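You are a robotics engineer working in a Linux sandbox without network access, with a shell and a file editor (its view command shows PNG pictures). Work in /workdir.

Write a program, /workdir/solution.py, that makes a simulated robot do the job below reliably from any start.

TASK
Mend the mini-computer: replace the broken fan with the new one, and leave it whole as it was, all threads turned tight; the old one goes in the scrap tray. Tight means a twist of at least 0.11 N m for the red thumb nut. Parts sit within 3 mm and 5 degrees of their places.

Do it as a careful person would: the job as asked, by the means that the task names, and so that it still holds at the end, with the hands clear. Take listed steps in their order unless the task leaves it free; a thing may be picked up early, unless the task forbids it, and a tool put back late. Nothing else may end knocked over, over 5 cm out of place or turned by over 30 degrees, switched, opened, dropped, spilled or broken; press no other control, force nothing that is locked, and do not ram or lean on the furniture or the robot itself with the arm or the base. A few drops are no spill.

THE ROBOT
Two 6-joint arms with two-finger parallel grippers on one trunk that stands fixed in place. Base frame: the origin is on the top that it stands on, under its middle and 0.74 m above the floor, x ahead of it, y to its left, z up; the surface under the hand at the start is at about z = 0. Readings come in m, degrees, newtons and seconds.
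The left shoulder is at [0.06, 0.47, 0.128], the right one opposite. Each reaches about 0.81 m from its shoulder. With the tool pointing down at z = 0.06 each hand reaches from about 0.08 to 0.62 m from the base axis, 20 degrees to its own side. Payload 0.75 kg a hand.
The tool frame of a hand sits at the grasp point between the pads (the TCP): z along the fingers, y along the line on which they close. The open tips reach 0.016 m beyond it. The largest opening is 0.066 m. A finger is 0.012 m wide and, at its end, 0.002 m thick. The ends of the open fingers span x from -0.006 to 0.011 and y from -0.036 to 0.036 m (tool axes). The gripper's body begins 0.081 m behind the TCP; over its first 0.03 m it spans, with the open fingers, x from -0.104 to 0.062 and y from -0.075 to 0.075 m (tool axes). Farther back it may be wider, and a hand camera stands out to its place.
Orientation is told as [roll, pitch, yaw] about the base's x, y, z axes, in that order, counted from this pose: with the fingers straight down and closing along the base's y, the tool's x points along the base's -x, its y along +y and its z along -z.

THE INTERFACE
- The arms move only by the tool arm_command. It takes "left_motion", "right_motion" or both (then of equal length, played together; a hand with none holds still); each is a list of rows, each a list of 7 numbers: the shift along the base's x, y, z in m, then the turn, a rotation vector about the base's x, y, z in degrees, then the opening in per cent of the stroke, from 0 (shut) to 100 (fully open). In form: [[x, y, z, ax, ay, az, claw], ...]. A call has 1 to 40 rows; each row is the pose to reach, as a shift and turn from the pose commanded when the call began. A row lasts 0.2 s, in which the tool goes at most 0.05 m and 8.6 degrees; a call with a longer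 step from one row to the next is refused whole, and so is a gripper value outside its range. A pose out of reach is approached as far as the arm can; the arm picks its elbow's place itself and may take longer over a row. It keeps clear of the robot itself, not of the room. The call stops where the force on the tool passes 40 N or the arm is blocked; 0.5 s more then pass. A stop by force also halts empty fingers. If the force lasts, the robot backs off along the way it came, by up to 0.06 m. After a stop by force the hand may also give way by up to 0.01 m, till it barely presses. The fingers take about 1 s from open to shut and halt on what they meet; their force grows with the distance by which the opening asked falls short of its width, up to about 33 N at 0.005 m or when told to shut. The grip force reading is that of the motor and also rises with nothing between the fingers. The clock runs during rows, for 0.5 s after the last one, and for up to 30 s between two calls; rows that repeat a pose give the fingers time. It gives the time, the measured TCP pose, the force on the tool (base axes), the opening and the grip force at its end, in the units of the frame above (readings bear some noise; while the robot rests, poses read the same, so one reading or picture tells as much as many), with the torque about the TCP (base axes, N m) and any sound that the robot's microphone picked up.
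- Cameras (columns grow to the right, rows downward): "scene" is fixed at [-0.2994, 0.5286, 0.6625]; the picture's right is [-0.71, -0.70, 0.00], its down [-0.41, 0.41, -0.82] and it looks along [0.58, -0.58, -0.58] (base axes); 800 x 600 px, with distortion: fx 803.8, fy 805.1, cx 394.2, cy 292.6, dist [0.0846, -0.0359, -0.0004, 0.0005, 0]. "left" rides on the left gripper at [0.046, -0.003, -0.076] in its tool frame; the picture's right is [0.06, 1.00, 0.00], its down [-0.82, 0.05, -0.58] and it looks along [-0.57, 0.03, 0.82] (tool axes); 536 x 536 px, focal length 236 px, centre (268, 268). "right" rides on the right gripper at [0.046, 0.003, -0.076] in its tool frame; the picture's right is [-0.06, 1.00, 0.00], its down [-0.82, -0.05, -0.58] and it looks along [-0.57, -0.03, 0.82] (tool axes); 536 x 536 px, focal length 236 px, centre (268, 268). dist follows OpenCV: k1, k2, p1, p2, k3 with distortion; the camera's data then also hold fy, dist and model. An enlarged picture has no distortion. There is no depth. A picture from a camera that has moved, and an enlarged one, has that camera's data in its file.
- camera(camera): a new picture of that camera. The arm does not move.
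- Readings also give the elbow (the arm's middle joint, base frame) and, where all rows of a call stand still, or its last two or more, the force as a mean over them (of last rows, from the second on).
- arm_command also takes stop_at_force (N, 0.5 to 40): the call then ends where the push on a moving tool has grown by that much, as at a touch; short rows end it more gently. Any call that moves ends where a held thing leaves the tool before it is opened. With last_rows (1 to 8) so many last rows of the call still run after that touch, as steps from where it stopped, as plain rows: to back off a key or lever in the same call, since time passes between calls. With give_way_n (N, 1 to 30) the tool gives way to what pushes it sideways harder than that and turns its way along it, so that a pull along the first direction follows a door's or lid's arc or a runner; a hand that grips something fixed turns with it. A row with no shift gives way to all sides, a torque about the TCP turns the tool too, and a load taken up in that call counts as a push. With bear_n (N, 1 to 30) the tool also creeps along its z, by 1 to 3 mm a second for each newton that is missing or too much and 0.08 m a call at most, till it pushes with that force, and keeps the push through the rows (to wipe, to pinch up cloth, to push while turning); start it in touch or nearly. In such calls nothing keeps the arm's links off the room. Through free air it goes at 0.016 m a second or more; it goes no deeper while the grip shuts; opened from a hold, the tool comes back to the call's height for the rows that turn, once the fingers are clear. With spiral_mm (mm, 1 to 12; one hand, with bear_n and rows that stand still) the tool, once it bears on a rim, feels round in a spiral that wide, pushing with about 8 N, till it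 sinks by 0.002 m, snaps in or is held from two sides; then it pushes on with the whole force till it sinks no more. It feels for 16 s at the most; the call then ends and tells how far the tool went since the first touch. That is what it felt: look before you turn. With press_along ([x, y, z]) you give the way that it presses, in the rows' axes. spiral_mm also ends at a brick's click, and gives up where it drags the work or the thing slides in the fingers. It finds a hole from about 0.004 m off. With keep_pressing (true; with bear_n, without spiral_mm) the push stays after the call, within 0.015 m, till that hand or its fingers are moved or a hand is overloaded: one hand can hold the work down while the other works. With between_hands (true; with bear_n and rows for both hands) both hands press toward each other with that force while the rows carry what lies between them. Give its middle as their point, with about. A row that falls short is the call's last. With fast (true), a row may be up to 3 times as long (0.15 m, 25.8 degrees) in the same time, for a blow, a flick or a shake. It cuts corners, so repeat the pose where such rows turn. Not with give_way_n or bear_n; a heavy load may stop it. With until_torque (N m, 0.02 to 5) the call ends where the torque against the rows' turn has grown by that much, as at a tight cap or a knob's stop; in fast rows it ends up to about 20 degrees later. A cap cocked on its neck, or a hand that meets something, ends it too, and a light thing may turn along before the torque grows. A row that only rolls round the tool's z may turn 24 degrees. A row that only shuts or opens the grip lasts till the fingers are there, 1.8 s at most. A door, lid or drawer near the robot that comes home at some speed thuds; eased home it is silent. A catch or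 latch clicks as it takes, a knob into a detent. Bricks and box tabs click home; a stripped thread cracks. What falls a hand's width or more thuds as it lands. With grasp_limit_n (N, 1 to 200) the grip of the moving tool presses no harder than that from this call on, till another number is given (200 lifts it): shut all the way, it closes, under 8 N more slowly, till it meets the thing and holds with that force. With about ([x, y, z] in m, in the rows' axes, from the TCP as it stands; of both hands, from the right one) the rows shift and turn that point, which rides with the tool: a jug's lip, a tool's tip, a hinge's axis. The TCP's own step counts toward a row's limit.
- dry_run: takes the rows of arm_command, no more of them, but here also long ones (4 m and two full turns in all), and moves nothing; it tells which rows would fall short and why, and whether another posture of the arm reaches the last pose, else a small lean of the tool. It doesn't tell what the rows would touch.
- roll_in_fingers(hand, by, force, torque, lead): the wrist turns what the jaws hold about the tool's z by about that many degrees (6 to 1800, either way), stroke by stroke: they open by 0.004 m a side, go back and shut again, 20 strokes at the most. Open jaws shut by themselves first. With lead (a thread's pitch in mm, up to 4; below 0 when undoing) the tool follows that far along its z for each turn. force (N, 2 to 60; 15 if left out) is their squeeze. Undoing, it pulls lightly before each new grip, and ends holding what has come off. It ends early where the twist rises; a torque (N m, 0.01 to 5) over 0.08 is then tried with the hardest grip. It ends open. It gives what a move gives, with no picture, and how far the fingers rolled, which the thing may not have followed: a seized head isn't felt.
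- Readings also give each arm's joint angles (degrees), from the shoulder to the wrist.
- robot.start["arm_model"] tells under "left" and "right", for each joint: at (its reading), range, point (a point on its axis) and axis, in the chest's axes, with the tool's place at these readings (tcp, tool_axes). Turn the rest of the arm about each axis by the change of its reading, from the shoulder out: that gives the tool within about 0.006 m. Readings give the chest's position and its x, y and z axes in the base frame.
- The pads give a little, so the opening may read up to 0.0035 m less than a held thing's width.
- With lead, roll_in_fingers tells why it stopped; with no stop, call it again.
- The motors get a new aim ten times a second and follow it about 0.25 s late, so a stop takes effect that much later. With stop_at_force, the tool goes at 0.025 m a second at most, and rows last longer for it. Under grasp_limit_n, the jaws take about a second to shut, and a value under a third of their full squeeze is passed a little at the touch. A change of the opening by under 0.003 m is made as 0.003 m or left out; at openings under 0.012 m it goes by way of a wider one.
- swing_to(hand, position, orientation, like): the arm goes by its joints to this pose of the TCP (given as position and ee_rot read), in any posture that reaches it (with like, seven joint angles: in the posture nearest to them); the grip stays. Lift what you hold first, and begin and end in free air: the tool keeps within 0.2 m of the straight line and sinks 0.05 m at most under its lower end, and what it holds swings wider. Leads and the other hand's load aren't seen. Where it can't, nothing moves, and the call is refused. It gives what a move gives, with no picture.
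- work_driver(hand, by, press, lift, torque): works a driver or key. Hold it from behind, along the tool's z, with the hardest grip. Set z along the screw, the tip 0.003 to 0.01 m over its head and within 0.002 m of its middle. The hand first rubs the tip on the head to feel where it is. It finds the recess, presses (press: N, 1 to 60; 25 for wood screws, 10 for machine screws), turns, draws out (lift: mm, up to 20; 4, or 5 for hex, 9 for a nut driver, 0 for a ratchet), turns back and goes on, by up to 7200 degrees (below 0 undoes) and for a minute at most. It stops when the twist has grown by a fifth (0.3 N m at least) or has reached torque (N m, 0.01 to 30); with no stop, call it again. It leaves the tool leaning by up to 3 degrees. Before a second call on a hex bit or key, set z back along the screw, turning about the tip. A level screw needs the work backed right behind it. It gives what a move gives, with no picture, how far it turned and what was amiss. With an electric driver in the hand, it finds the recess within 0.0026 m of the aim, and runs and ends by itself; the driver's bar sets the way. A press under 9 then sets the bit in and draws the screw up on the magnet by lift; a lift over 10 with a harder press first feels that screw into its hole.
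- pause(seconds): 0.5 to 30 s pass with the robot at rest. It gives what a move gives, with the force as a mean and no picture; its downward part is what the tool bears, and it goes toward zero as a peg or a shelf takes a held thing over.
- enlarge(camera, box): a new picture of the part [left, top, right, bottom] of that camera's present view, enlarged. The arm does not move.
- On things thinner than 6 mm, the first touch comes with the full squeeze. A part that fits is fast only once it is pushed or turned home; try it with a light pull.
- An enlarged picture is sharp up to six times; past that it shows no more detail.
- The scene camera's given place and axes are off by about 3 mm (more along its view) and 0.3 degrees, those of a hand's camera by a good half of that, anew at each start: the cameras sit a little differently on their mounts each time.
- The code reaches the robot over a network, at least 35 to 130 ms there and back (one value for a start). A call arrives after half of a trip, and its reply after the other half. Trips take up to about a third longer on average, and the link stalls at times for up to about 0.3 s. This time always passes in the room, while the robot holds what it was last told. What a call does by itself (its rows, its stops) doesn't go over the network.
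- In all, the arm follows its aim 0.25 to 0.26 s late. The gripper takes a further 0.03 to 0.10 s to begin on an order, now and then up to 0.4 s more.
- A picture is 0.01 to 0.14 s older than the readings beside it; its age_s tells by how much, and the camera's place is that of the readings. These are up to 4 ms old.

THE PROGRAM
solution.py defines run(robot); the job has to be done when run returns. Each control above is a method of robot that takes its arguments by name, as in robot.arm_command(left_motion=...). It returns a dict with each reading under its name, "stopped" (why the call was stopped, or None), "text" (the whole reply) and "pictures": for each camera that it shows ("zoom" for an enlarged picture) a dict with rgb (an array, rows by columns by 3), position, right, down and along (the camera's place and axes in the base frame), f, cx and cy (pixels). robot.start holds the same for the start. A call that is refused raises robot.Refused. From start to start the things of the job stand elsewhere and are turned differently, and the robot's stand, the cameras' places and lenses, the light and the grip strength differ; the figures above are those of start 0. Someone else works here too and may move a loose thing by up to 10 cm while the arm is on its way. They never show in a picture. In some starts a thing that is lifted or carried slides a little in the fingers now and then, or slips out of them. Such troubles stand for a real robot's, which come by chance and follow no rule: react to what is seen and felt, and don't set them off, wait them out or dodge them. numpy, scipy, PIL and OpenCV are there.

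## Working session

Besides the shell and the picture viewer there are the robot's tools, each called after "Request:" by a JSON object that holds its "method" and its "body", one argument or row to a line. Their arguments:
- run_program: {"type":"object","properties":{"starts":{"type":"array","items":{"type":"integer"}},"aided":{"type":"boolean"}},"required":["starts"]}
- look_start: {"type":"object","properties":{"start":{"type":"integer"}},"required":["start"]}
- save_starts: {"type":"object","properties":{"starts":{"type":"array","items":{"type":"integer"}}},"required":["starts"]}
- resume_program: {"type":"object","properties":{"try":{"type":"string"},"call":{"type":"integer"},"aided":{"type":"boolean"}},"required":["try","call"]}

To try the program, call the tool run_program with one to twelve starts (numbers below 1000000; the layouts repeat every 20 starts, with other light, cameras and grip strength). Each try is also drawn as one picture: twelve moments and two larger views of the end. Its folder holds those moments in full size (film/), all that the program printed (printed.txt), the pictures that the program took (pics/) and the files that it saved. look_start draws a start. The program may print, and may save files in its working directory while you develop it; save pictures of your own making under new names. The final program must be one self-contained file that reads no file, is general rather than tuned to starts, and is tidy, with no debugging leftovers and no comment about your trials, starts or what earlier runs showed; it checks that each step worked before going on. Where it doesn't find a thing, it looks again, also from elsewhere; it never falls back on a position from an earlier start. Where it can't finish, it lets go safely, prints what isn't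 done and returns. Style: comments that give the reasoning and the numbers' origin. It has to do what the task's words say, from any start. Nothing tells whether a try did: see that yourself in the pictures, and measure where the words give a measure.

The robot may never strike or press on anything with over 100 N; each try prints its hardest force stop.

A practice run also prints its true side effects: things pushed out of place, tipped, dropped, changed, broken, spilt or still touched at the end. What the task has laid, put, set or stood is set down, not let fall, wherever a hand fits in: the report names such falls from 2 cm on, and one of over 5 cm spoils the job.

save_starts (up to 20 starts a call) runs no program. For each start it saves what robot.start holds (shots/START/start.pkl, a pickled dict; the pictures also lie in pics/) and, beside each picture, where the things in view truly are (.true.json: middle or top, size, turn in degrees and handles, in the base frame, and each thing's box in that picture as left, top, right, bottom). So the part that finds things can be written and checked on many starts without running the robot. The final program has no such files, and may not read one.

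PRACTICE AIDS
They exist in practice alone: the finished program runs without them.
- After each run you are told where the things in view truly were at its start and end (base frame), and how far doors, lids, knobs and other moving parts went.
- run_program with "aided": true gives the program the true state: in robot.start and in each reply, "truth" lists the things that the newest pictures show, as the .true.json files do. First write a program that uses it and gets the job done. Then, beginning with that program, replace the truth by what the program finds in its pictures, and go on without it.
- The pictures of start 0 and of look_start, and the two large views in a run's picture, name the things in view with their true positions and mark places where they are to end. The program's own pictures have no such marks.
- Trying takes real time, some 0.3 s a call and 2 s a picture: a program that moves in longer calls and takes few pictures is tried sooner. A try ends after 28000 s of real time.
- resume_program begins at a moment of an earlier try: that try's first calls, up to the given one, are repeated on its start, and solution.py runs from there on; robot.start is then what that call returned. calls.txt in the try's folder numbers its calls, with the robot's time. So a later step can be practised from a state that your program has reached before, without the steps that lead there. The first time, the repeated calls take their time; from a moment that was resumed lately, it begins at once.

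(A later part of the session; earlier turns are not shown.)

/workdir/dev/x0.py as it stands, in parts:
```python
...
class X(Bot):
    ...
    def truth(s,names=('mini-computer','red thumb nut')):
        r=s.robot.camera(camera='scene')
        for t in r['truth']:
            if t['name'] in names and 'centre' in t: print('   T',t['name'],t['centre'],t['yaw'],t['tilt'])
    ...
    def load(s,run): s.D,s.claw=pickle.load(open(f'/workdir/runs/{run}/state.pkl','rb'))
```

View /workdir/w/o.png

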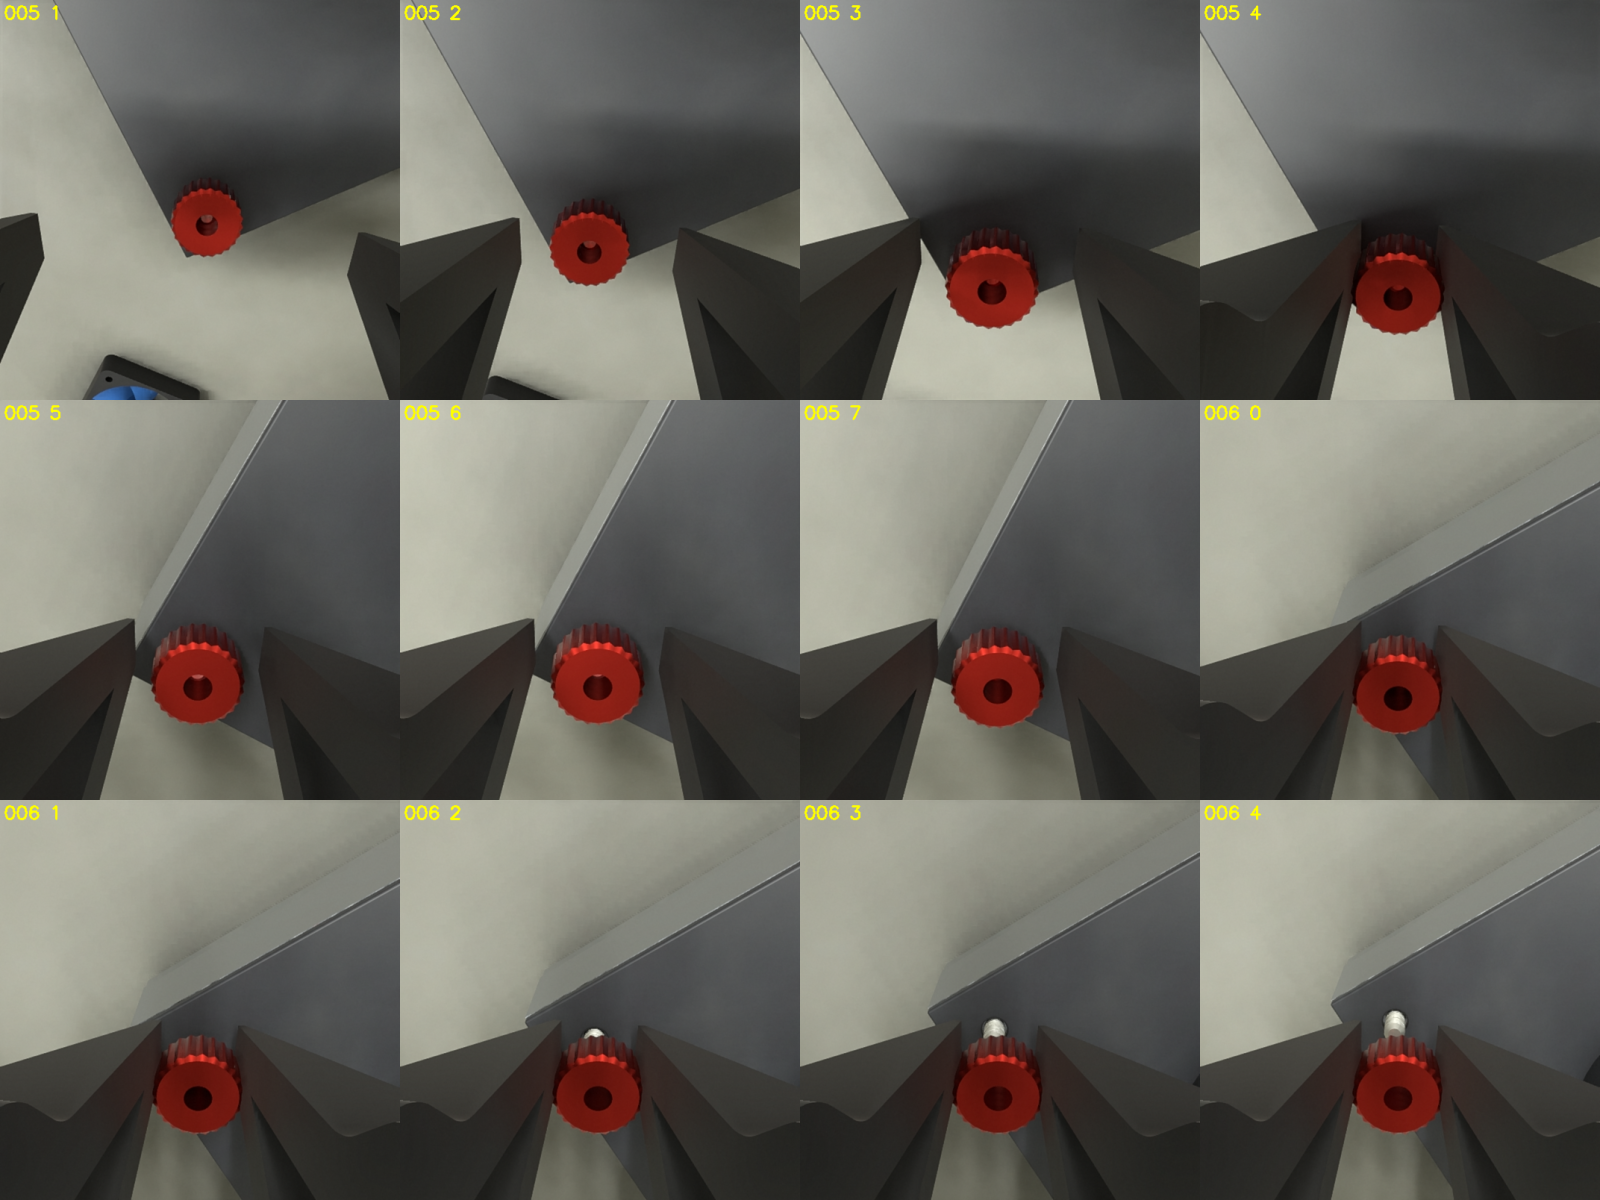

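```bash
cd /workdir; ls; ls src dev w | head -100; cat src/10_geo.py src/20_vision.py
```

```text
dev
pics
runs
shots
solution.py
src
start0
w
dev:
base0.py
fit0.py
kin0.py
lib0.py
mont.py
util.py
x0.py

src:
10_geo.py
20_vision.py
25_shapes.py
30_kin.py

w:
a.py
b.py
c.py
cal1.pkl
cal1.py
d.py
e.py
f0.png
f1.png
f10.png
f11.png
f12.png
f13.png
f14.png
f15.png
f16.png
f17.png
f18.png
f19.png
f20.png
f21.png
f4.png
f5.png
f6.png
f7.png
f8.png
f9.png
fing.pkl
fing.py
fing2.py
fing3.py
fingP.pkl
fingP2.pkl
fr.py
fr2.py
fr3.py
fr4.py
m0.png
m1.png
o.png
reach.py
t.py
truth.pkl
vt.py
import cv2
import numpy as np
from numpy.linalg import inv, norm
from scipy.spatial.transform import Rotation

MM = 0.001
UP = np.array([0.0, 0.0, 1.0])


# ---------------------------------------------------------------- poses (4 x 4; m and degrees)

def pose(position=(0, 0, 0), turn=(0, 0, 0)):
    """The pose with this position and this rotation vector."""
    T = np.eye(4)
    T[:3, :3] = Rotation.from_rotvec(np.array(turn, float), degrees=True).as_matrix()
    T[:3, 3] = position
    return T


def from_axes(axes, position):
    """The pose nearest to three rounded axes."""
    u, _, v = np.linalg.svd(np.array(axes, float).T)
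    T = pose(position)
    T[:3, :3] = u @ v
    return T


def flat(x, y, z, yaw):
    return pose((x, y, z), (0, 0, yaw))


def spun(yaw):
    return flat(0, 0, 0, yaw)


def raised(T, dz):
    return pose((0, 0, dz)) @ T


def apply(T, points):
    return np.asarray(points) @ T[:3, :3].T + T[:3, 3]


def turn_of(R):
    return Rotation.from_matrix(R[:3, :3]).as_rotvec(degrees=True)


def gap(A, B):
    """The shift and the turn, in base axes, that take pose A to pose B."""
    return np.r_[B[:3, 3] - A[:3, 3], turn_of(B[:3, :3] @ A[:3, :3].T)]


def moved(T, step):
    """The inverse of gap: T after that shift, and that turn about its own origin."""
    out = pose(T[:3, 3] + step[:3], step[3:])
    out[:3, :3] = out[:3, :3] @ T[:3, :3]
    return out


def yaw_of(T):
    return np.degrees(np.arctan2(T[1, 0] - T[0, 1], T[0, 0] + T[1, 1]))


def tilt_of(T):
    return np.degrees(np.arccos(np.clip(T[2, 2], -1, 1)))


def levelled(T, z):
    return flat(T[0, 3], T[1, 3], z, yaw_of(T))


def wrap(angle, period=360.0):
    return (angle + period / 2) % period - period / 2


def apart(A, B):
    return norm(A[:2, 3] - B[:2, 3])


# The tool's axes with the fingers straight down and no yaw.
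FINGERS_DOWN = np.diag([-1.0, 1.0, -1.0, 1.0])


# ---------------------------------------------------------------- fitting shapes to pictures

# How the logarithms of red, green and blue change on crossing an edge outward. Logarithms make
# an edge's strength independent of the light and of the camera's colour cast.
LIGHTER = np.array([1, 1, 1]) / 3
REDDER = np.array([1.0, -0.5, -0.5])
BLUER = np.array([-1.0, 0.0, 1.0])
WARMER = np.array([1.0, 0.0, 0.0])
ANY = np.zeros(3)


class Edges:
    """Points along the edges of a shape, in its own frame.

    out points across the edge, tone says how the colour changes that way, and drop is the height
    of the wall under the edge: where that wall faces the camera, its foot is the outline."""

    def __init__(self, point, out, tone, drop=0.0, along=None):
        self.point, self.out = np.array(point, float), np.array(out, float)
        self.tone = np.broadcast_to(tone, self.point.shape)
        self.drop = np.broadcast_to(drop, len(self.point))
        self.along = np.cross(UP, self.out) if along is None else np.array(along, float)

    def __add__(self, other):
        return Edges(*(np.concatenate([getattr(self, k), getattr(other, k)])
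                       for k in ("point", "out", "tone", "drop", "along")))

    def every(self, n):
        return Edges(self.point[::n], self.out[::n], self.tone[::n], self.drop[::n], self.along[::n])

    def seen_from(self, eye):
        facing = ((eye - self.point) * self.out).sum(1) > 0
        return self.point - (facing * self.drop)[:, None] * UP


def rectangle(half, z, tone, drop=0.0, corner=1.5, n=30):
    """The four sides of a rectangle (mm), without its corners."""
    point, out = [], []
    for o in np.array([[1, 0, 0], [0, 1, 0], [-1, 0, 0], [0, -1, 0]]):
        reach, length = np.broadcast_to(half, 2)[::1 if o[0] else -1]
        s = np.linspace(-1, 1, n)[:, None] * (length - corner)
        point += list(o * reach + s * np.cross(UP, o) + z * UP)
        out += [o] * n
    return Edges(np.array(point) * MM, out, tone, drop * MM)


def circle(radius, z, tone, drop=0.0, at=(0, 0), n=48):
    a = (np.arange(n) + 0.5) * 2 * np.pi / n
    out = np.c_[np.cos(a), np.sin(a), 0 * a]
    return Edges((out * radius + [*at, z]) * MM, out, tone, drop * MM)


class View:
    """A picture with its camera's pose; hidden marks the pixels that the robot itself covers."""

    def __init__(self, picture, camera_pose=None):
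        self.data = picture
        self.pose = self.told_pose(picture) if camera_pose is None else camera_pose
        self.smooth = cv2.GaussianBlur(picture["rgb"].astype(np.float32) + 12, (0, 0), 0.7)
        self.size = np.array(self.smooth.shape[1::-1])
        self.hidden = np.zeros(self.smooth.shape[:2], np.uint8)
        self.focal = np.array([picture["f"], picture.get("fy", picture["f"])])
        self.centre = np.array([picture["cx"], picture["cy"]]) - 0.5
        self.blurred = {}

    @staticmethod
    def told_pose(picture):
        return from_axes([picture[k] for k in ("right", "down", "along")], picture["position"])

    def project(self, points):
        p = (points - self.pose[:3, 3]) @ self.pose[:3, :3]
        x = p[..., :2] / np.maximum(p[..., 2:], 0.004)
        if self.data.get("dist") is not None:
            k1, k2 = self.data["dist"][:2]
            r2 = np.minimum((x ** 2).sum(-1, keepdims=True), 1.0)
            x = x * (1 + k1 * r2 + k2 * r2 ** 2)
        return x * self.focal + self.centre

    def pixel_size(self, point):
        return norm(point - self.pose[:3, 3]) / self.focal[0]

    def hide(self, points, margin=2):
        """Mark the convex body with these corners as covering what lies behind it."""
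        hull = cv2.convexHull(np.round(self.project(points)).astype(np.int32))
        cv2.fillConvexPoly(self.hidden, hull, 1)
        cv2.polylines(self.hidden, [hull], True, 1, 2 * margin + 1)

    def index(self, uv):
        """The flat index of the nearest pixels, and whether these show the room."""
        ij = np.round(uv).astype(int)
        inside = ((ij >= 2) & (ij < self.size - 2)).all(-1)
        k = np.where(inside, ij[..., 1] * self.size[0] + ij[..., 0], 0)
        return k, inside & (self.hidden.ravel()[k] == 0)

    def slopes(self, blur):
        """The colour steps to the right and downward, spread over about blur pixels. Gentle
        slopes, such as the rim of a shadow, are left out."""
        sigma = 1.4 ** round(np.log(np.clip(blur, 0.7, 25)) / np.log(1.4))
        if sigma not in self.blurred:
            du, dv = (cv2.Sobel(np.log(self.smooth), -1, *d) / 8 for d in ((1, 0), (0, 1)))
            steep = (du ** 2 + dv ** 2).mean(-1, keepdims=True)
            keep = steep / (steep + 0.015 ** 2) * (self.hidden[..., None] == 0)
            self.blurred[sigma] = [cv2.GaussianBlur(d * keep, (0, 0), sigma).reshape(-1, 3)
                                   * 2.5 * np.hypot(sigma, 1) for d in (du, dv)]
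        return self.blurred[sigma]

    def crossing(self, edges, T):
        """Where the edge points of a shape at T lie, with their directions across and along."""
        points = edges.seen_from(apply(inv(T), self.pose[:3, 3]))
        uv = self.project(apply(T, points))
        along = self.project(apply(T, points + 1e-4 * edges.along)) - uv
        along /= norm(along, axis=1, keepdims=True) + 1e-12
        across = along[:, ::-1] * [1, -1]
        outward = self.project(apply(T, points + 1e-4 * edges.out)) - uv
        return points, uv, across * np.sign((outward * across).sum(1))[:, None], along


def strength(change, tone):
    """How strongly these colour changes go the expected way."""
    return np.where(tone.any(-1), (change * tone).sum(-1), norm(change, axis=-1) / np.sqrt(3))


def search(view, edges, poses, shifts, blur):
    """Scores (0 to 1) of a shape at each of the poses, shifted by each of the shifts.

    blur (m) is how far off an edge may be and still count. What is hidden scores a little, so
    that a part half behind a finger is still found, but one wholly hidden is not."""
    middle = pose(shifts.mean(0))
    du, dv = view.slopes(blur / view.pixel_size((middle @ poses[0])[:3, 3]))
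    scores = []
    for T in poses:
        points, _, across, _ = view.crossing(edges, middle @ T)
        k, seen = view.index(view.project(apply(T, points) + shifts[:, None]))
        s = strength(du[k] * across[:, :1] + dv[k] * across[:, 1:], edges.tone)
        scores.append(np.where(seen, np.maximum(s / (abs(s) + 0.15), -0.3), 0.12).mean(1))
    return np.array(scores)


class Fit:
    """A shape's pose, the share of its visible edge points that lie on edges in the picture,
    the share that is visible, and the pose's covariance (shift and turn in base axes)."""

    def __init__(self, T, match, shown, spread):
        self.pose, self.match, self.shown, self.spread = T, match, shown, spread


def refine(view, edges, T, reach, doubt, start=None):
    """Pull a shape at about T onto the edges in the picture.

    reach (m) is how far to look for them at first; doubt holds the six standard deviations of T
    (m, degrees), which keep what the picture can't tell where it was."""
    prior, start = np.diag(1 / np.square(doubt)), T if start is None else start
    unit = np.array([1e-5] * 3 + [1e-2] * 3)
    span = float(np.clip(reach / view.pixel_size(T[:3, 3]), 3, 40))
    for span in [span * 0.55 ** i for i in range(8) if span * 0.55 ** i > 2.6] + [2.5, 2.0]:
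        points, uv, across, along = view.crossing(edges, T)
        steps = np.arange(-np.ceil(span) - 1.5, np.ceil(span) + 1.6, 0.5)
        line = uv[:, None] + steps[:, None] * across[:, None]
        profile = np.mean([cv2.remap(view.smooth, (line + k * along[:, None]).astype(np.float32), None,
                                     cv2.INTER_LINEAR, borderMode=cv2.BORDER_REPLICATE)
                           for k in (-1.5, 0, 1.5)], axis=0)
        change = (profile[:, 4:] - profile[:, :-4]) / profile.mean(1, keepdims=True)
        s = strength(change, edges.tone[:, None])
        steps = steps[2:-2]
        peak = (s[:, 1:-1] >= s[:, :-2]) & (s[:, 1:-1] >= s[:, 2:]) & (s[:, 1:-1] > 0.04)
        rank = peak * np.sqrt(abs(s[:, 1:-1])) * np.exp(-0.5 * (steps[1:-1] / span) ** 2)
        row, i = np.arange(len(uv)), rank.argmax(1) + 1
        a, b, c = s[row, i - 1], s[row, i], s[row, i + 1]
        offset = steps[i] + 0.25 * (a - c) / np.minimum(a - 2 * b + c, -1e-6) * peak.any(1)
        found = uv + offset[:, None] * across
        seen = view.index(uv)[1]
        good = seen & view.index(found)[1] & peak.any(1)

        def miss(T):
            return ((view.project(apply(T, points)) - found) * across).sum(1)

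        for k in range(5):
            r = miss(T)
            J = np.array([miss(moved(T, d)) - r for d in np.diag(unit)]).T / unit
            scale = max(0.6, span * 0.6 ** (k + 1))
            w = good / (1 + (r / scale) ** 2) ** 2 / scale ** 2
            information = J.T @ (J * w[:, None]) + prior
            T = moved(T, -np.linalg.solve(information, J.T @ (w * r) + prior @ gap(start, T)))
    on_edge = good & (abs(miss(T)) < max(0.8, 0.25 * MM / view.pixel_size(T[:3, 3])))
    return Fit(T, on_edge.sum() / max(seen.sum(), 1), seen.mean(), inv(information))



def locate(view, shape, guess, doubt):
    """The best fit of a shape within three times doubt (as in refine) of the guess."""
    radius, swing = 3 * max(doubt[:2]), min(3 * doubt[5], shape.period / 2)
    step = max(shape.grain, 1.5 * view.pixel_size(guess[:3, 3]))
    turn = np.degrees(step / shape.radius)
    poses = [guess @ spun(a) for a in np.linspace(-swing, swing, 2 * int(swing / turn + 0.5) + 1)]
    # Perspective changes a shape's look from place to place, so a wide search goes tile by tile.
    cells = int(radius / step + 0.5)
    grid = np.mgrid[-cells:cells + 1, -cells:cells + 1, 0:1].reshape(3, -1).T
    grid = grid[norm(grid, axis=1) <= cells + 0.5]
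    grid = grid[view.index(view.project(guess[:3, 3] + grid * step))[1] | (cells < 20)]
    tiles = np.round(grid / 21)
    found = []
    for tile in np.unique(tiles, axis=0):
        shifts = grid[(tiles == tile).all(1)] * step
        scores = search(view, shape.outline.every(2), poses, shifts, 0.7 * step)
        for _ in range(2):
            i, j = np.unravel_index(scores.argmax(), scores.shape)
            found.append((scores[i, j], pose(shifts[j]) @ poses[i]))
            scores[:, norm(shifts - shifts[j], axis=1) < 2.5 * step] = -1
    found.sort(key=lambda f: -f[0])
    fits = [Fit(guess, 0.0, 0.0, np.eye(6))]
    for score, T in found[:5]:
        if score > 0.6 * found[0][0]:
            rough = refine(view, shape.outline, T, 1.5 * step + doubt[2], doubt)
            fits.append(refine(view, shape.edges, rough.pose, 0.6 * MM, doubt, T))
    return max(fits, key=lambda f: f.match * min(f.shown, 0.6))
```

```bash
cd /workdir; cat src/25_shapes.py src/30_kin.py dev/util.py w/vt.py
```

```text
# ---------------------------------------------------------------- the shapes (mm)

def finger_edges(width):
    """The outline of both fingers as their own camera sees them, in tool axes."""
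    near_tip, far_tip = np.array([8.55, -0.09, 16.2]), np.array([-1.5, 0.07, 15.5])
    back, front = np.array([12.55, -12.6, -6.75]), np.array([-17.1, -4.33, -26.75])
    point, out, along = [], [], []
    for side in np.array([[1, 1, 1], [1, -1, 1]]):
        for a, b, o, t in ((near_tip, back, (1, 0, 1), np.linspace(0.06, 0.8, 20)),
                           (near_tip, far_tip, (0, 1, 0.3), np.linspace(0.2, 0.8, 8)),
                           (far_tip, front, (0, 1, 0), np.linspace(0.05, 0.95, 30))):
            point += list(((a + t[:, None] * (b - a)) * MM - [0, width / 2, 0]) * side)
            out += [o * side] * len(t)
            along += [(b - a) * side / norm(b - a)] * len(t)
    return Edges(point, out, LIGHTER, along=along)


def finger_bodies(width):
    """Corner points of two convex bodies that cover the fingers in their own camera's picture."""
    corners = np.array([[8.6, 0, 16.2], [-1.5, 0, 15.5], [14, -12.6, -6.8], [14, -80, -6.8],
                        [-25, -6.5, -48], [-25, -80, -48]]) * MM - [0, width / 2, 0]
    return [corners, corners * [1, -1, 1]]


class Shape:
    """What a thing looks like. Its origin is the middle of its underside.

    outline is searched for and detail only helps the last fit; period (degrees) is the turn after
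    which it looks the same, radius (mm) its reach from the middle and grain (mm) the search step."""

    def __init__(self, outline, detail, period, radius, grain):
        self.outline, self.edges = outline, outline + detail if detail else outline
        self.period, self.radius, self.grain = period, radius * MM, grain * MM


def grille():
    """The lid's eleven bright bars, 1.8 mm wide and 4.5 mm apart, in a ring of 25 mm radius."""
    point, out = [], []
    for x in np.arange(-5, 6) * 4.5:
        half = np.sqrt(25 ** 2 - x ** 2)
        for side in (-1, 1):
            point += [(x + side * 0.9, y * half, 16.8) for y in (-0.6, 0.6)]
            point += [(x, side * half, 17)]
            out += [(side, 0, 0)] * 2 + [(x / 25, side * half / 25, 0)]
    return Edges(np.array(point) * MM, out, -LIGHTER)


def fan_shape(frame_tone, hub_tone):
    holes = [circle(1.65, 12, LIGHTER, at=(x, y), n=6) for x in (-20.3, 20.3) for y in (-20.3, 20.3)]
    return Shape(rectangle(25, 12, frame_tone, drop=12, corner=5, n=16) + circle(8.2, 12, hub_tone, n=24),
                 sum(holes, circle(23.5, 12, ANY, n=24)), 90, 35, 2.5)


STUDS = np.array([[58.0, 58, 0], [-58, -58, 0]]) * MM
LID_SHAPE = Shape(rectangle(70, 3, LIGHTER - BLUER / 2, drop=3), grille(), 180, 99, 4)
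CASE_SHAPE = Shape(rectangle(67, 42, LIGHTER - BLUER / 4),
                   rectangle(70, 42, ANY, n=16) + rectangle(28, 27.5, BLUER, corner=3, n=8)
                   + circle(5, 42, -LIGHTER, at=(58, 58), n=12)
                   + circle(5, 42, -LIGHTER, at=(-58, -58), n=12), 180, 99, 4)
NUT_SHAPE = Shape(circle(9, 14, -REDDER, drop=14, n=40), circle(2.75, 14, REDDER, n=12), 0, 9, 2)
DUCT_SHAPE = Shape(rectangle(27.5, 5.5, ANY, drop=5.5, n=16) + circle(21, 17, LIGHTER, n=32),
                   circle(23.7, 17, -LIGHTER, n=24), 90, 39, 2.5)
NEW_FAN_SHAPE = fan_shape(LIGHTER, BLUER)
OLD_FAN_SHAPE = fan_shape(ANY, -LIGHTER)
TRAY_SHAPE = Shape(rectangle((55, 47.5), 26, -REDDER, drop=26, corner=12), None, 180, 73, 4)


# ---------------------------------------------------------------- the arms' kinematics

class Chain:
    """An arm's six joints (the model's third is fixed); angles in degrees."""

    def __init__(self, model, chest):
        self.used = [i for i, (low, high) in enumerate(model["range"]) if high > low]
        self.at, self.range = (np.array(model[k], float)[self.used] for k in ("at", "range"))
        self.axis = np.array(model["axis"], float)[self.used]
        self.axis /= norm(self.axis, axis=1, keepdims=True)
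        self.point = np.array(model["point"])[self.used] + chest
        self.tool = from_axes(model["tool_axes"], np.array(model["tcp"]) + chest)

    def frames(self, q):
        """The tool's pose, and each joint's axis and a point on it."""
        T, axes, points = np.eye(4), [], []
        turns = Rotation.from_rotvec(self.axis * (q - self.at)[:, None], degrees=True).as_matrix()
        for R, axis, point in zip(turns, self.axis, self.point):
            axes.append(T[:3, :3] @ axis)
            points.append(apply(T, point))
            step = np.eye(4)
            step[:3, :3], step[:3, 3] = R, point - R @ point
            T = T @ step
        return T @ self.tool, np.array(axes), np.array(points)

    def forward(self, q):
        return self.frames(q)[0]

    def jacobian(self, q):
        """The tool's shift (m) and turn (degrees) for one degree of each joint."""
        T, axes, points = self.frames(q)
        return np.vstack([np.radians(np.cross(axes, T[:3, 3] - points)).T, axes.T])

    def inverse(self, T, q):
        """The angles nearest to q that give pose T, or None."""
        for _ in range(60):
            step = gap(self.forward(q), T)
            if norm(step[:3]) < 1e-6 and norm(step[3:]) < 1e-3:
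                return q
            step = np.linalg.lstsq(self.jacobian(q), step, rcond=1e-9)[0]
            q = np.clip(q + step * min(1, 20 / abs(step).max()), *self.range.T)
        return None
import glob,pickle,json,sys
def load_src(g,upto='99'):
    for f in sorted(glob.glob('/workdir/src/*.py')):
        if f.split('/')[-1][:2]<=upto: exec(compile(open(f).read(),f,'exec'),g)
    g['np'].set_printoptions(precision=2,suppress=True,linewidth=200)
def draw(g,view,items,scale=1):
    cv2,np=g['cv2'],g['np']
    im=view.data['rgb'][:,:,::-1].copy();im=(255*(im/255)**0.8).astype(np.uint8)
    im[view.hidden>0]=(im[view.hidden>0]*0.7+[60,0,0]).astype(np.uint8)
    im=cv2.resize(im,None,fx=scale,fy=scale,interpolation=cv2.INTER_CUBIC)
    for (E,T),col in zip(items,[(0,255,0),(255,0,255),(0,255,255),(255,255,0)]*5):
        for a in view.crossing(E,T)[1]:
            if abs(a).max()<3000: cv2.circle(im,(int((a[0]+.5)*scale*16-8),int((a[1]+.5)*scale*16-8)),12,col,-1,cv2.LINE_AA,4)
    return im
def sheet(g,ims,cols,sz=None,path='/workdir/w/o.png'):
    cv2,np=g['cv2'],g['np']
    if sz: ims=[cv2.resize(i,(sz,int(sz*i.shape[0]/i.shape[1])),interpolation=cv2.INTER_AREA) for i in ims]
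    H=max(i.shape[0] for i in ims);W=max(i.shape[1] for i in ims)
    ims=[np.pad(i,((0,H-i.shape[0]),(0,W-i.shape[1]),(0,0))) for i in ims]
    while len(ims)%cols: ims.append(ims[0]*0)
    cv2.imwrite(path,np.vstack([np.hstack(ims[i:i+cols]) for i in range(0,len(ims),cols)]))
def plots(grid,cols,w=260,h=230,path='/workdir/w/o.png',line=False):
    """grid: list of (title,[(x,y),...])"""
    import cv2,numpy as np
    ims=[];C=[(0,0,220),(0,160,0),(220,0,0),(0,160,220),(200,0,200),(160,160,0),(0,0,0),(120,120,120),(0,90,140)]
    for t,S in grid:
        im=np.full((h,w,3),255,np.uint8);S=[(np.array(x,float),np.array(y,float)) for x,y in S]
        X=np.concatenate([x for x,y in S]);Y=np.concatenate([y for x,y in S]);x0,x1,y0,y1=X.min(),X.max()+1e-9,Y.min(),Y.max()+1e-9
        f=lambda x,y:(int(8+(x-x0)/(x1-x0)*(w-16)),int(h-16-(y-y0)/(y1-y0)*(h-34)))
        cv2.line(im,f(x0,0),f(x1,0),(200,200,200));cv2.line(im,f(0,y0),f(0,y1),(200,200,200))
        for i,(x,y) in enumerate(S):
            for k,(a,b) in enumerate(zip(x,y)):
                cv2.circle(im,f(a,b),2,C[i%9],-1)
                if line and k: cv2.line(im,f(x[k-1],y[k-1]),f(a,b),C[i%9])
        cv2.putText(im,f'{t} y {y0:.2f}..{y1:.2f}',(3,12),0,.42,(0,0,0));cv2.putText(im,f'x {x0:.2f}..{x1:.2f}',(3,h-3),0,.42,(0,0,0));cv2.rectangle(im,(0,0),(w,h),(0,0,0));ims.append(im)
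    while len(ims)%cols: ims.append(ims[0]*0)
    cv2.imwrite(path,np.vstack([np.hstack(ims[i:i+cols]) for i in range(0,len(ims),cols)]))
def readpose(g,r,h):
    T=g['pose'](r[h+'_position']);T[:3,:3]=g['Rotation'].from_euler('xyz',r[h+'_ee_rot'],degrees=True).as_matrix();return T@g['FINGERS_DOWN']
def rectify(g,v,T,z,half,res,c=(0,0)):
    cv2,np=g['cv2'],g['np'];a=np.arange(-half,half+1e-6,res);X,Y=np.meshgrid(a+c[0],-a+c[1])
    uv=v.project(g['apply'](T,np.stack([X,Y,0*X+z],-1)*1e-3)).astype(np.float32)
    return cv2.remap(v.data['rgb'][:,:,::-1].copy(),uv,None,cv2.INTER_CUBIC)
import sys,time;sys.path.insert(0,'dev')
from util import *
load_src(globals(),'30');G=globals()
st=pickle.load(open('shots/0/start.pkl','rb'))
p=st['pictures']['left'];M=inv(readpose(G,st,'left'))@View.told_pose(p)
F=refine(View(p,M),finger_edges(.066),np.eye(4),6*MM,[2*MM]*3+[.2]*3).pose
def view(e):
    r=readpose(G,e['r'],'left');tool=moved(r,np.array([.0008,.0004,.0004,.16,-.42,3.07]))
    v=View(e['pic'],tool@inv(F)@inv(r)@View.told_pose(e['pic']))
    for b in finger_bodies(e['r']['left_grip_width']): v.hide(apply(tool,b))
    return v
L={r:pickle.load(open(f'runs/{r}_start0/log.pkl','rb')) for r in('005','006','007','008','010','011')}
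W=flat(.188,.079,0,-63);up=lambda z:raised(W,z*MM)
J=[('008',0,LID_SHAPE,up(42)),('008',2,LID_SHAPE,up(42)),('008',7,LID_SHAPE,flat(.41,.259,0,-63)),('008',7,NUT_SHAPE,flat(.301,.299,0,0)),
('008',8,CASE_SHAPE,W),('008',9,CASE_SHAPE,W),('008',9,DUCT_SHAPE,up(32)),('008',12,DUCT_SHAPE,up(32)),('008',16,DUCT_SHAPE,flat(.231,.251,0,-62)),
('008',18,OLD_FAN_SHAPE,up(24)),('010',0,OLD_FAN_SHAPE,up(24)),('011',0,OLD_FAN_SHAPE,flat(.128,.242,0,-63)),('011',4,CASE_SHAPE,W),('011',6,CASE_SHAPE,W),('011',8,CASE_SHAPE,W),
('011',13,NEW_FAN_SHAPE,flat(.384,.017,0,65)),('011',15,NEW_FAN_SHAPE,flat(.384,.017,0,65)),('011',8,TRAY_SHAPE,flat(.27,-.114,0,88)),('011',16,DUCT_SHAPE,flat(.231,.251,0,-62)),('011',18,DUCT_SHAPE,flat(.231,.251,0,-62))]
ims=[]
for run,i,S,T in J:
    v=view(L[run][i]);t=time.time();f=locate(v,S,moved(T,np.array([.012,-.01,0,0,0,10])),[.01,.01,.002,1,1,10])
    print(run,i,'%.2f %.2f %.2fs'%(f.match,f.shown,time.time()-t),gap(T,f.pose)*[1e3,1e3,1e3,1,1,1],np.sqrt(np.diag(f.spread))*[1e3,1e3,1e3,1,1,1])
    im=draw(G,v,[(S.edges,f.pose)],2);uv=v.project(apply(f.pose,S.edges.point))*2;c=(uv.min(0)+uv.max(0))/2;h=min(536,np.ptp(uv,axis=0).max()*.58);c=np.clip(c,h,1072-h)
    ims.append(im[int(c[1]-h):int(c[1]+h),int(c[0]-h):int(c[0]+h)])
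sheet(G,ims,5,380)
```

```bash
cd /workdir; cat dev/base0.py | head -120; cat solution.py | tail -60; ls runs; python3 -c "
import pickle
t=pickle.load(open('w/truth.pkl','rb'))
print(t[0])
"
```

```text
import numpy as np, cv2, pickle, os, time
from scipy.spatial.transform import Rotation as Rot
R0=np.diag([-1.,1.,-1.])
def Rrpy(a): return Rot.from_euler('xyz',a,degrees=True).as_matrix()@R0
def rv(R): return Rot.from_matrix(R).as_rotvec(degrees=True)
np.set_printoptions(precision=4,suppress=True,linewidth=200)
class Bot:
    def __init__(s,robot):
        s.robot=robot; s.r=robot.start; s.log=[]
        s.claw={h:100 for h in('left','right')}
    def pose(s,h): return np.array(s.r[h+'_position']),Rrpy(s.r[h+'_ee_rot'])
    def call(s,name,**k):
        r=getattr(s.robot,name)(**k)
        if 'left_position' in r: s.r=r
        return r
    def shift(s,h,d,w=(0,0,0),step=0.04,hold=0,**k):
        d=np.array(d,float);w=np.array(w,float)
        n=int(max(1,np.ceil(np.linalg.norm(d)/step),np.ceil(np.linalg.norm(w)/8)))
        rows=[[*(d*i/n),*(w*i/n),s.claw[h]] for i in list(range(1,n+1))+[n]*hold]
        return s.call('arm_command',**{h+'_motion':[[float(x) for x in r] for r in rows]},**k)
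    def goto(s,h,p,R,it=1,**k):
        for i in range(it):
            p0,Rc=s.pose(h)
            s.shift(h,np.array(p)-p0,rv(R@Rc.T),**k)
        p0,Rc=s.pose(h)
        return (np.array(p)-p0)*1000,rv(R@Rc.T)
    def snap(s,cam,box=None,tag=''):
        r=s.robot.camera(camera=cam) if box is None else s.robot.enlarge(camera=cam,box=box)
        p=r['pictures'][cam if box is None else 'zoom']
        s.log.append(dict(tag=tag,cam=cam,box=box,pic=p,r={k:v for k,v in s.r.items() if k!='pictures'},truth=r.get('truth')))
        return p
    def dump(s): pickle.dump(s.log,open('log.pkl','wb'))
    def show(s,h,t=''):
        r=s.r; print(t,r['time_s'],r[h+'_position'],r[h+'_ee_rot'],'F',r[h+'_ft_force'],'T',r[h+'_torque'],'w',r[h+'_grip_width'],r[h+'_finger_force'],'q',r[h+'_joint angles'],r['stopped'])
        self.point = np.array(model["point"])[self.used] + chest
        self.tool = from_axes(model["tool_axes"], np.array(model["tcp"]) + chest)

    def frames(self, q):
        """The tool's pose, and each joint's axis and a point on it."""
        T, axes, points = np.eye(4), [], []
        turns = Rotation.from_rotvec(self.axis * (q - self.at)[:, None], degrees=True).as_matrix()
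        for R, axis, point in zip(turns, self.axis, self.point):
            axes.append(T[:3, :3] @ axis)
            points.append(apply(T, point))
            step = np.eye(4)
            step[:3, :3], step[:3, 3] = R, point - R @ point
            T = T @ step
        return T @ self.tool, np.array(axes), np.array(points)

    def forward(self, q):
        return self.frames(q)[0]

    def jacobian(self, q):
        """The tool's shift (m) and turn (degrees) for one degree of each joint."""
        T, axes, points = self.frames(q)
        return np.vstack([np.radians(np.cross(axes, T[:3, 3] - points)).T, axes.T])

    def inverse(self, T, q):
        """The angles nearest to q that give pose T, or None."""
        for _ in range(60):
            step = gap(self.forward(q), T)
            if norm(step[:3]) < 1e-6 and norm(step[3:]) < 1e-3:
                return q
            step = np.linalg.lstsq(self.jacobian(q), step, rcond=1e-9)[0]
            q = np.clip(q + step * min(1, 20 / abs(step).max()), *self.range.T)
        return None
import pickle
np.set_printoptions(precision=2,suppress=True,linewidth=200)
def read(r,h): 
    T=pose(r[h+'_position']);T[:3,:3]=Rotation.from_euler('xyz',r[h+'_ee_rot'],degrees=True).as_matrix();return T@FINGERS_DOWN
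def run(robot):
    h='left';ch=Chain(robot.start['arm_model'][h],np.array(robot.start['chest position']))
    S=dict(C=read(robot.start,h),q=ch.at.copy())
    P=flat(.3,.12,.14,0)@FINGERS_DOWN
    rad=np.r_[P[:2,3]-[.06,.47],0];rad/=norm(rad);tan=np.cross(UP,rad);B=np.array([rad,tan,UP])
    loc=lambda T:np.r_[B@gap(P,T)[:3]*1e3].round(1)
    def show(tag,r):
        print(tag,loc(S['C']),loc(read(r,h)),(B@r[h+'_ft_force']).round(1),r['stopped'],[l for l in r['text'].split('\n') if not l.startswith(('left','right','chest','time','truth'))])
    def send(tag,Ts,**k):
        r=robot.arm_command(left_motion=[[*map(float,gap(S['C'],T)),100] for T in Ts],**k);S['C']=Ts[-1];show(tag,r)
    def line(tag,G,step=.03,hold=0):
        g=gap(S['C'],G);n=int(max(1,np.ceil(norm(g[:3])/step),np.ceil(norm(g[3:])/8)))
        send(tag,[moved(S['C'],g*i/n) for i in range(1,n+1)]+[G]*hold)
    line('go',P)
    for i in range(8): line('zero',P)
    for d in(.0007,.002):
        for s in(1,-1):
            for i in range(10 if d<.001 else 6): line('rad',pose(s*d*rad)@S['C'])
    for k in range(2):
        r=robot.swing_to(hand=h,position=[.3,.12,.14],orientation=[0,0,0]);S['C']=P;show('swing',r)
        line('zero',P)
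    for d in(.01,0,-.01,0,.02,0,.005,0): line('rad',pose(d*rad)@P)
    print(robot.dry_run(left_motion=[[0,0,0,0,0,0,100]])['text'])
    print(robot.dry_run(left_motion=[[.6,0,0,0,0,0,100]])['text'])
002_start6
003_start0
004_start1
004_start11
004_start13
004_start18
004_start2
004_start4
005_start0
006_start0
007_start0
008_start0
009_start0
010_start0
011_start0
012_start0
012_start1
013_start1
{'mini-computer': {'name': 'mini-computer', 'centre': [0.187, 0.07, 0.027], 'size': [0.14, 0.14, 0.053], 'yaw': -62.0, 'tilt': 0, 'foot_top_z': [0.0, 0.053], 'box': [292, 377, 450, 487]}, 'air duct': {'name': 'air duct', 'centre': [0.187, 0.07, 0.041], 'size': [0.055, 0.055, 0.017], 'yaw': -62.0, 'tilt': 0, 'foot_top_z': [0.032, 0.049], 'box': [353, 385, 393, 401]}, 'computer lid': {'name': 'computer lid', 'centre': [0.187, 0.07, 0.051], 'size': [0.14, 0.14, 0.017], 'yaw': -62.0, 'tilt': 0, 'foot_top_z': [0.042, 0.059], 'box': [292, 354, 449, 461]}, 'new fan': {'name': 'new fan', 'centre': [0.384, 0.017, 0.006], 'size': [0.05, 0.05, 0.012], 'yaw': 65.0, 'tilt': 0, 'foot_top_z': [0.0, 0.012], 'box': [277, 314, 323, 350]}, 'red thumb nut': {'name': 'red thumb nut', 'centre': [0.109, 0.094, 0.052], 'size': [0.018, 0.018, 0.014], 'yaw': -62.0, 'tilt': 0, 'foot_top_z': [0.045, 0.059], 'box': [400, 433, 418, 454]}, 'broken fan': {'name': 'broken fan', 'centre': [0.187, 0.07, 0.03], 'size': [0.05, 0.05, 0.012], 'yaw': -62.0, 'tilt': 0, 'foot_top_z': [0.024, 0.036], 'box': [357, 394, 389, 407]}, 'hard drive': {'name': 'hard drive', 'centre': [0.355, -0.234, 0.058], 'size': [0.009, 0.07, 0.1], 'yaw': -90.0, 'tilt': 0, 'foot_top_z': [0.008, 0.108], 'box': [423, 197, 465, 273]}, 'scrap tray': {'name': 'scrap tray', 'centre': [0.27, -0.114, 0.013], 'size': [0.11, 0.095, 0.026], 'yaw': 88.0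, 'tilt': 0, 'foot_top_z': [0.0, 0.026], 'box': [378, 285, 481, 360]}, 'server fan': {'name': 'server fan', 'centre': [0.455, -0.253, 0.048], 'size': [0.08, 0.015, 0.08], 'yaw': -90.0, 'tilt': 0, 'foot_top_z': [0.008, 0.088], 'box': [380, 181, 425, 245]}, 'controller card': {'name': 'controller card', 'centre': [0.261, -0.3, 0.037], 'size': [0.084, 0.008, 0.058], 'yaw': -90.0, 'tilt': 2, 'foot_top_z': [0.008, 0.066], 'box': [500, 227, 540, 279]}, 'repair leaflet': {'name': 'repair leaflet', 'centre': [0.59, 0.056, 0.133], 'size': [0.42, 0.193, 0.265], 'yaw': -92.0, 'tilt': 0, 'foot_top_z': [0.0, 0.265], 'box': [-20, 58, 342, 385]}, 'drive holder': {'name': 'drive holder', 'centre': [0.367, -0.3, 0.012], 'size': [0.19, 0.255, 0.024], 'yaw': -90.0, 'tilt': 0, 'foot_top_z': [0.0, 0.024], 'box': [364, 199, 569, 309]}}
```

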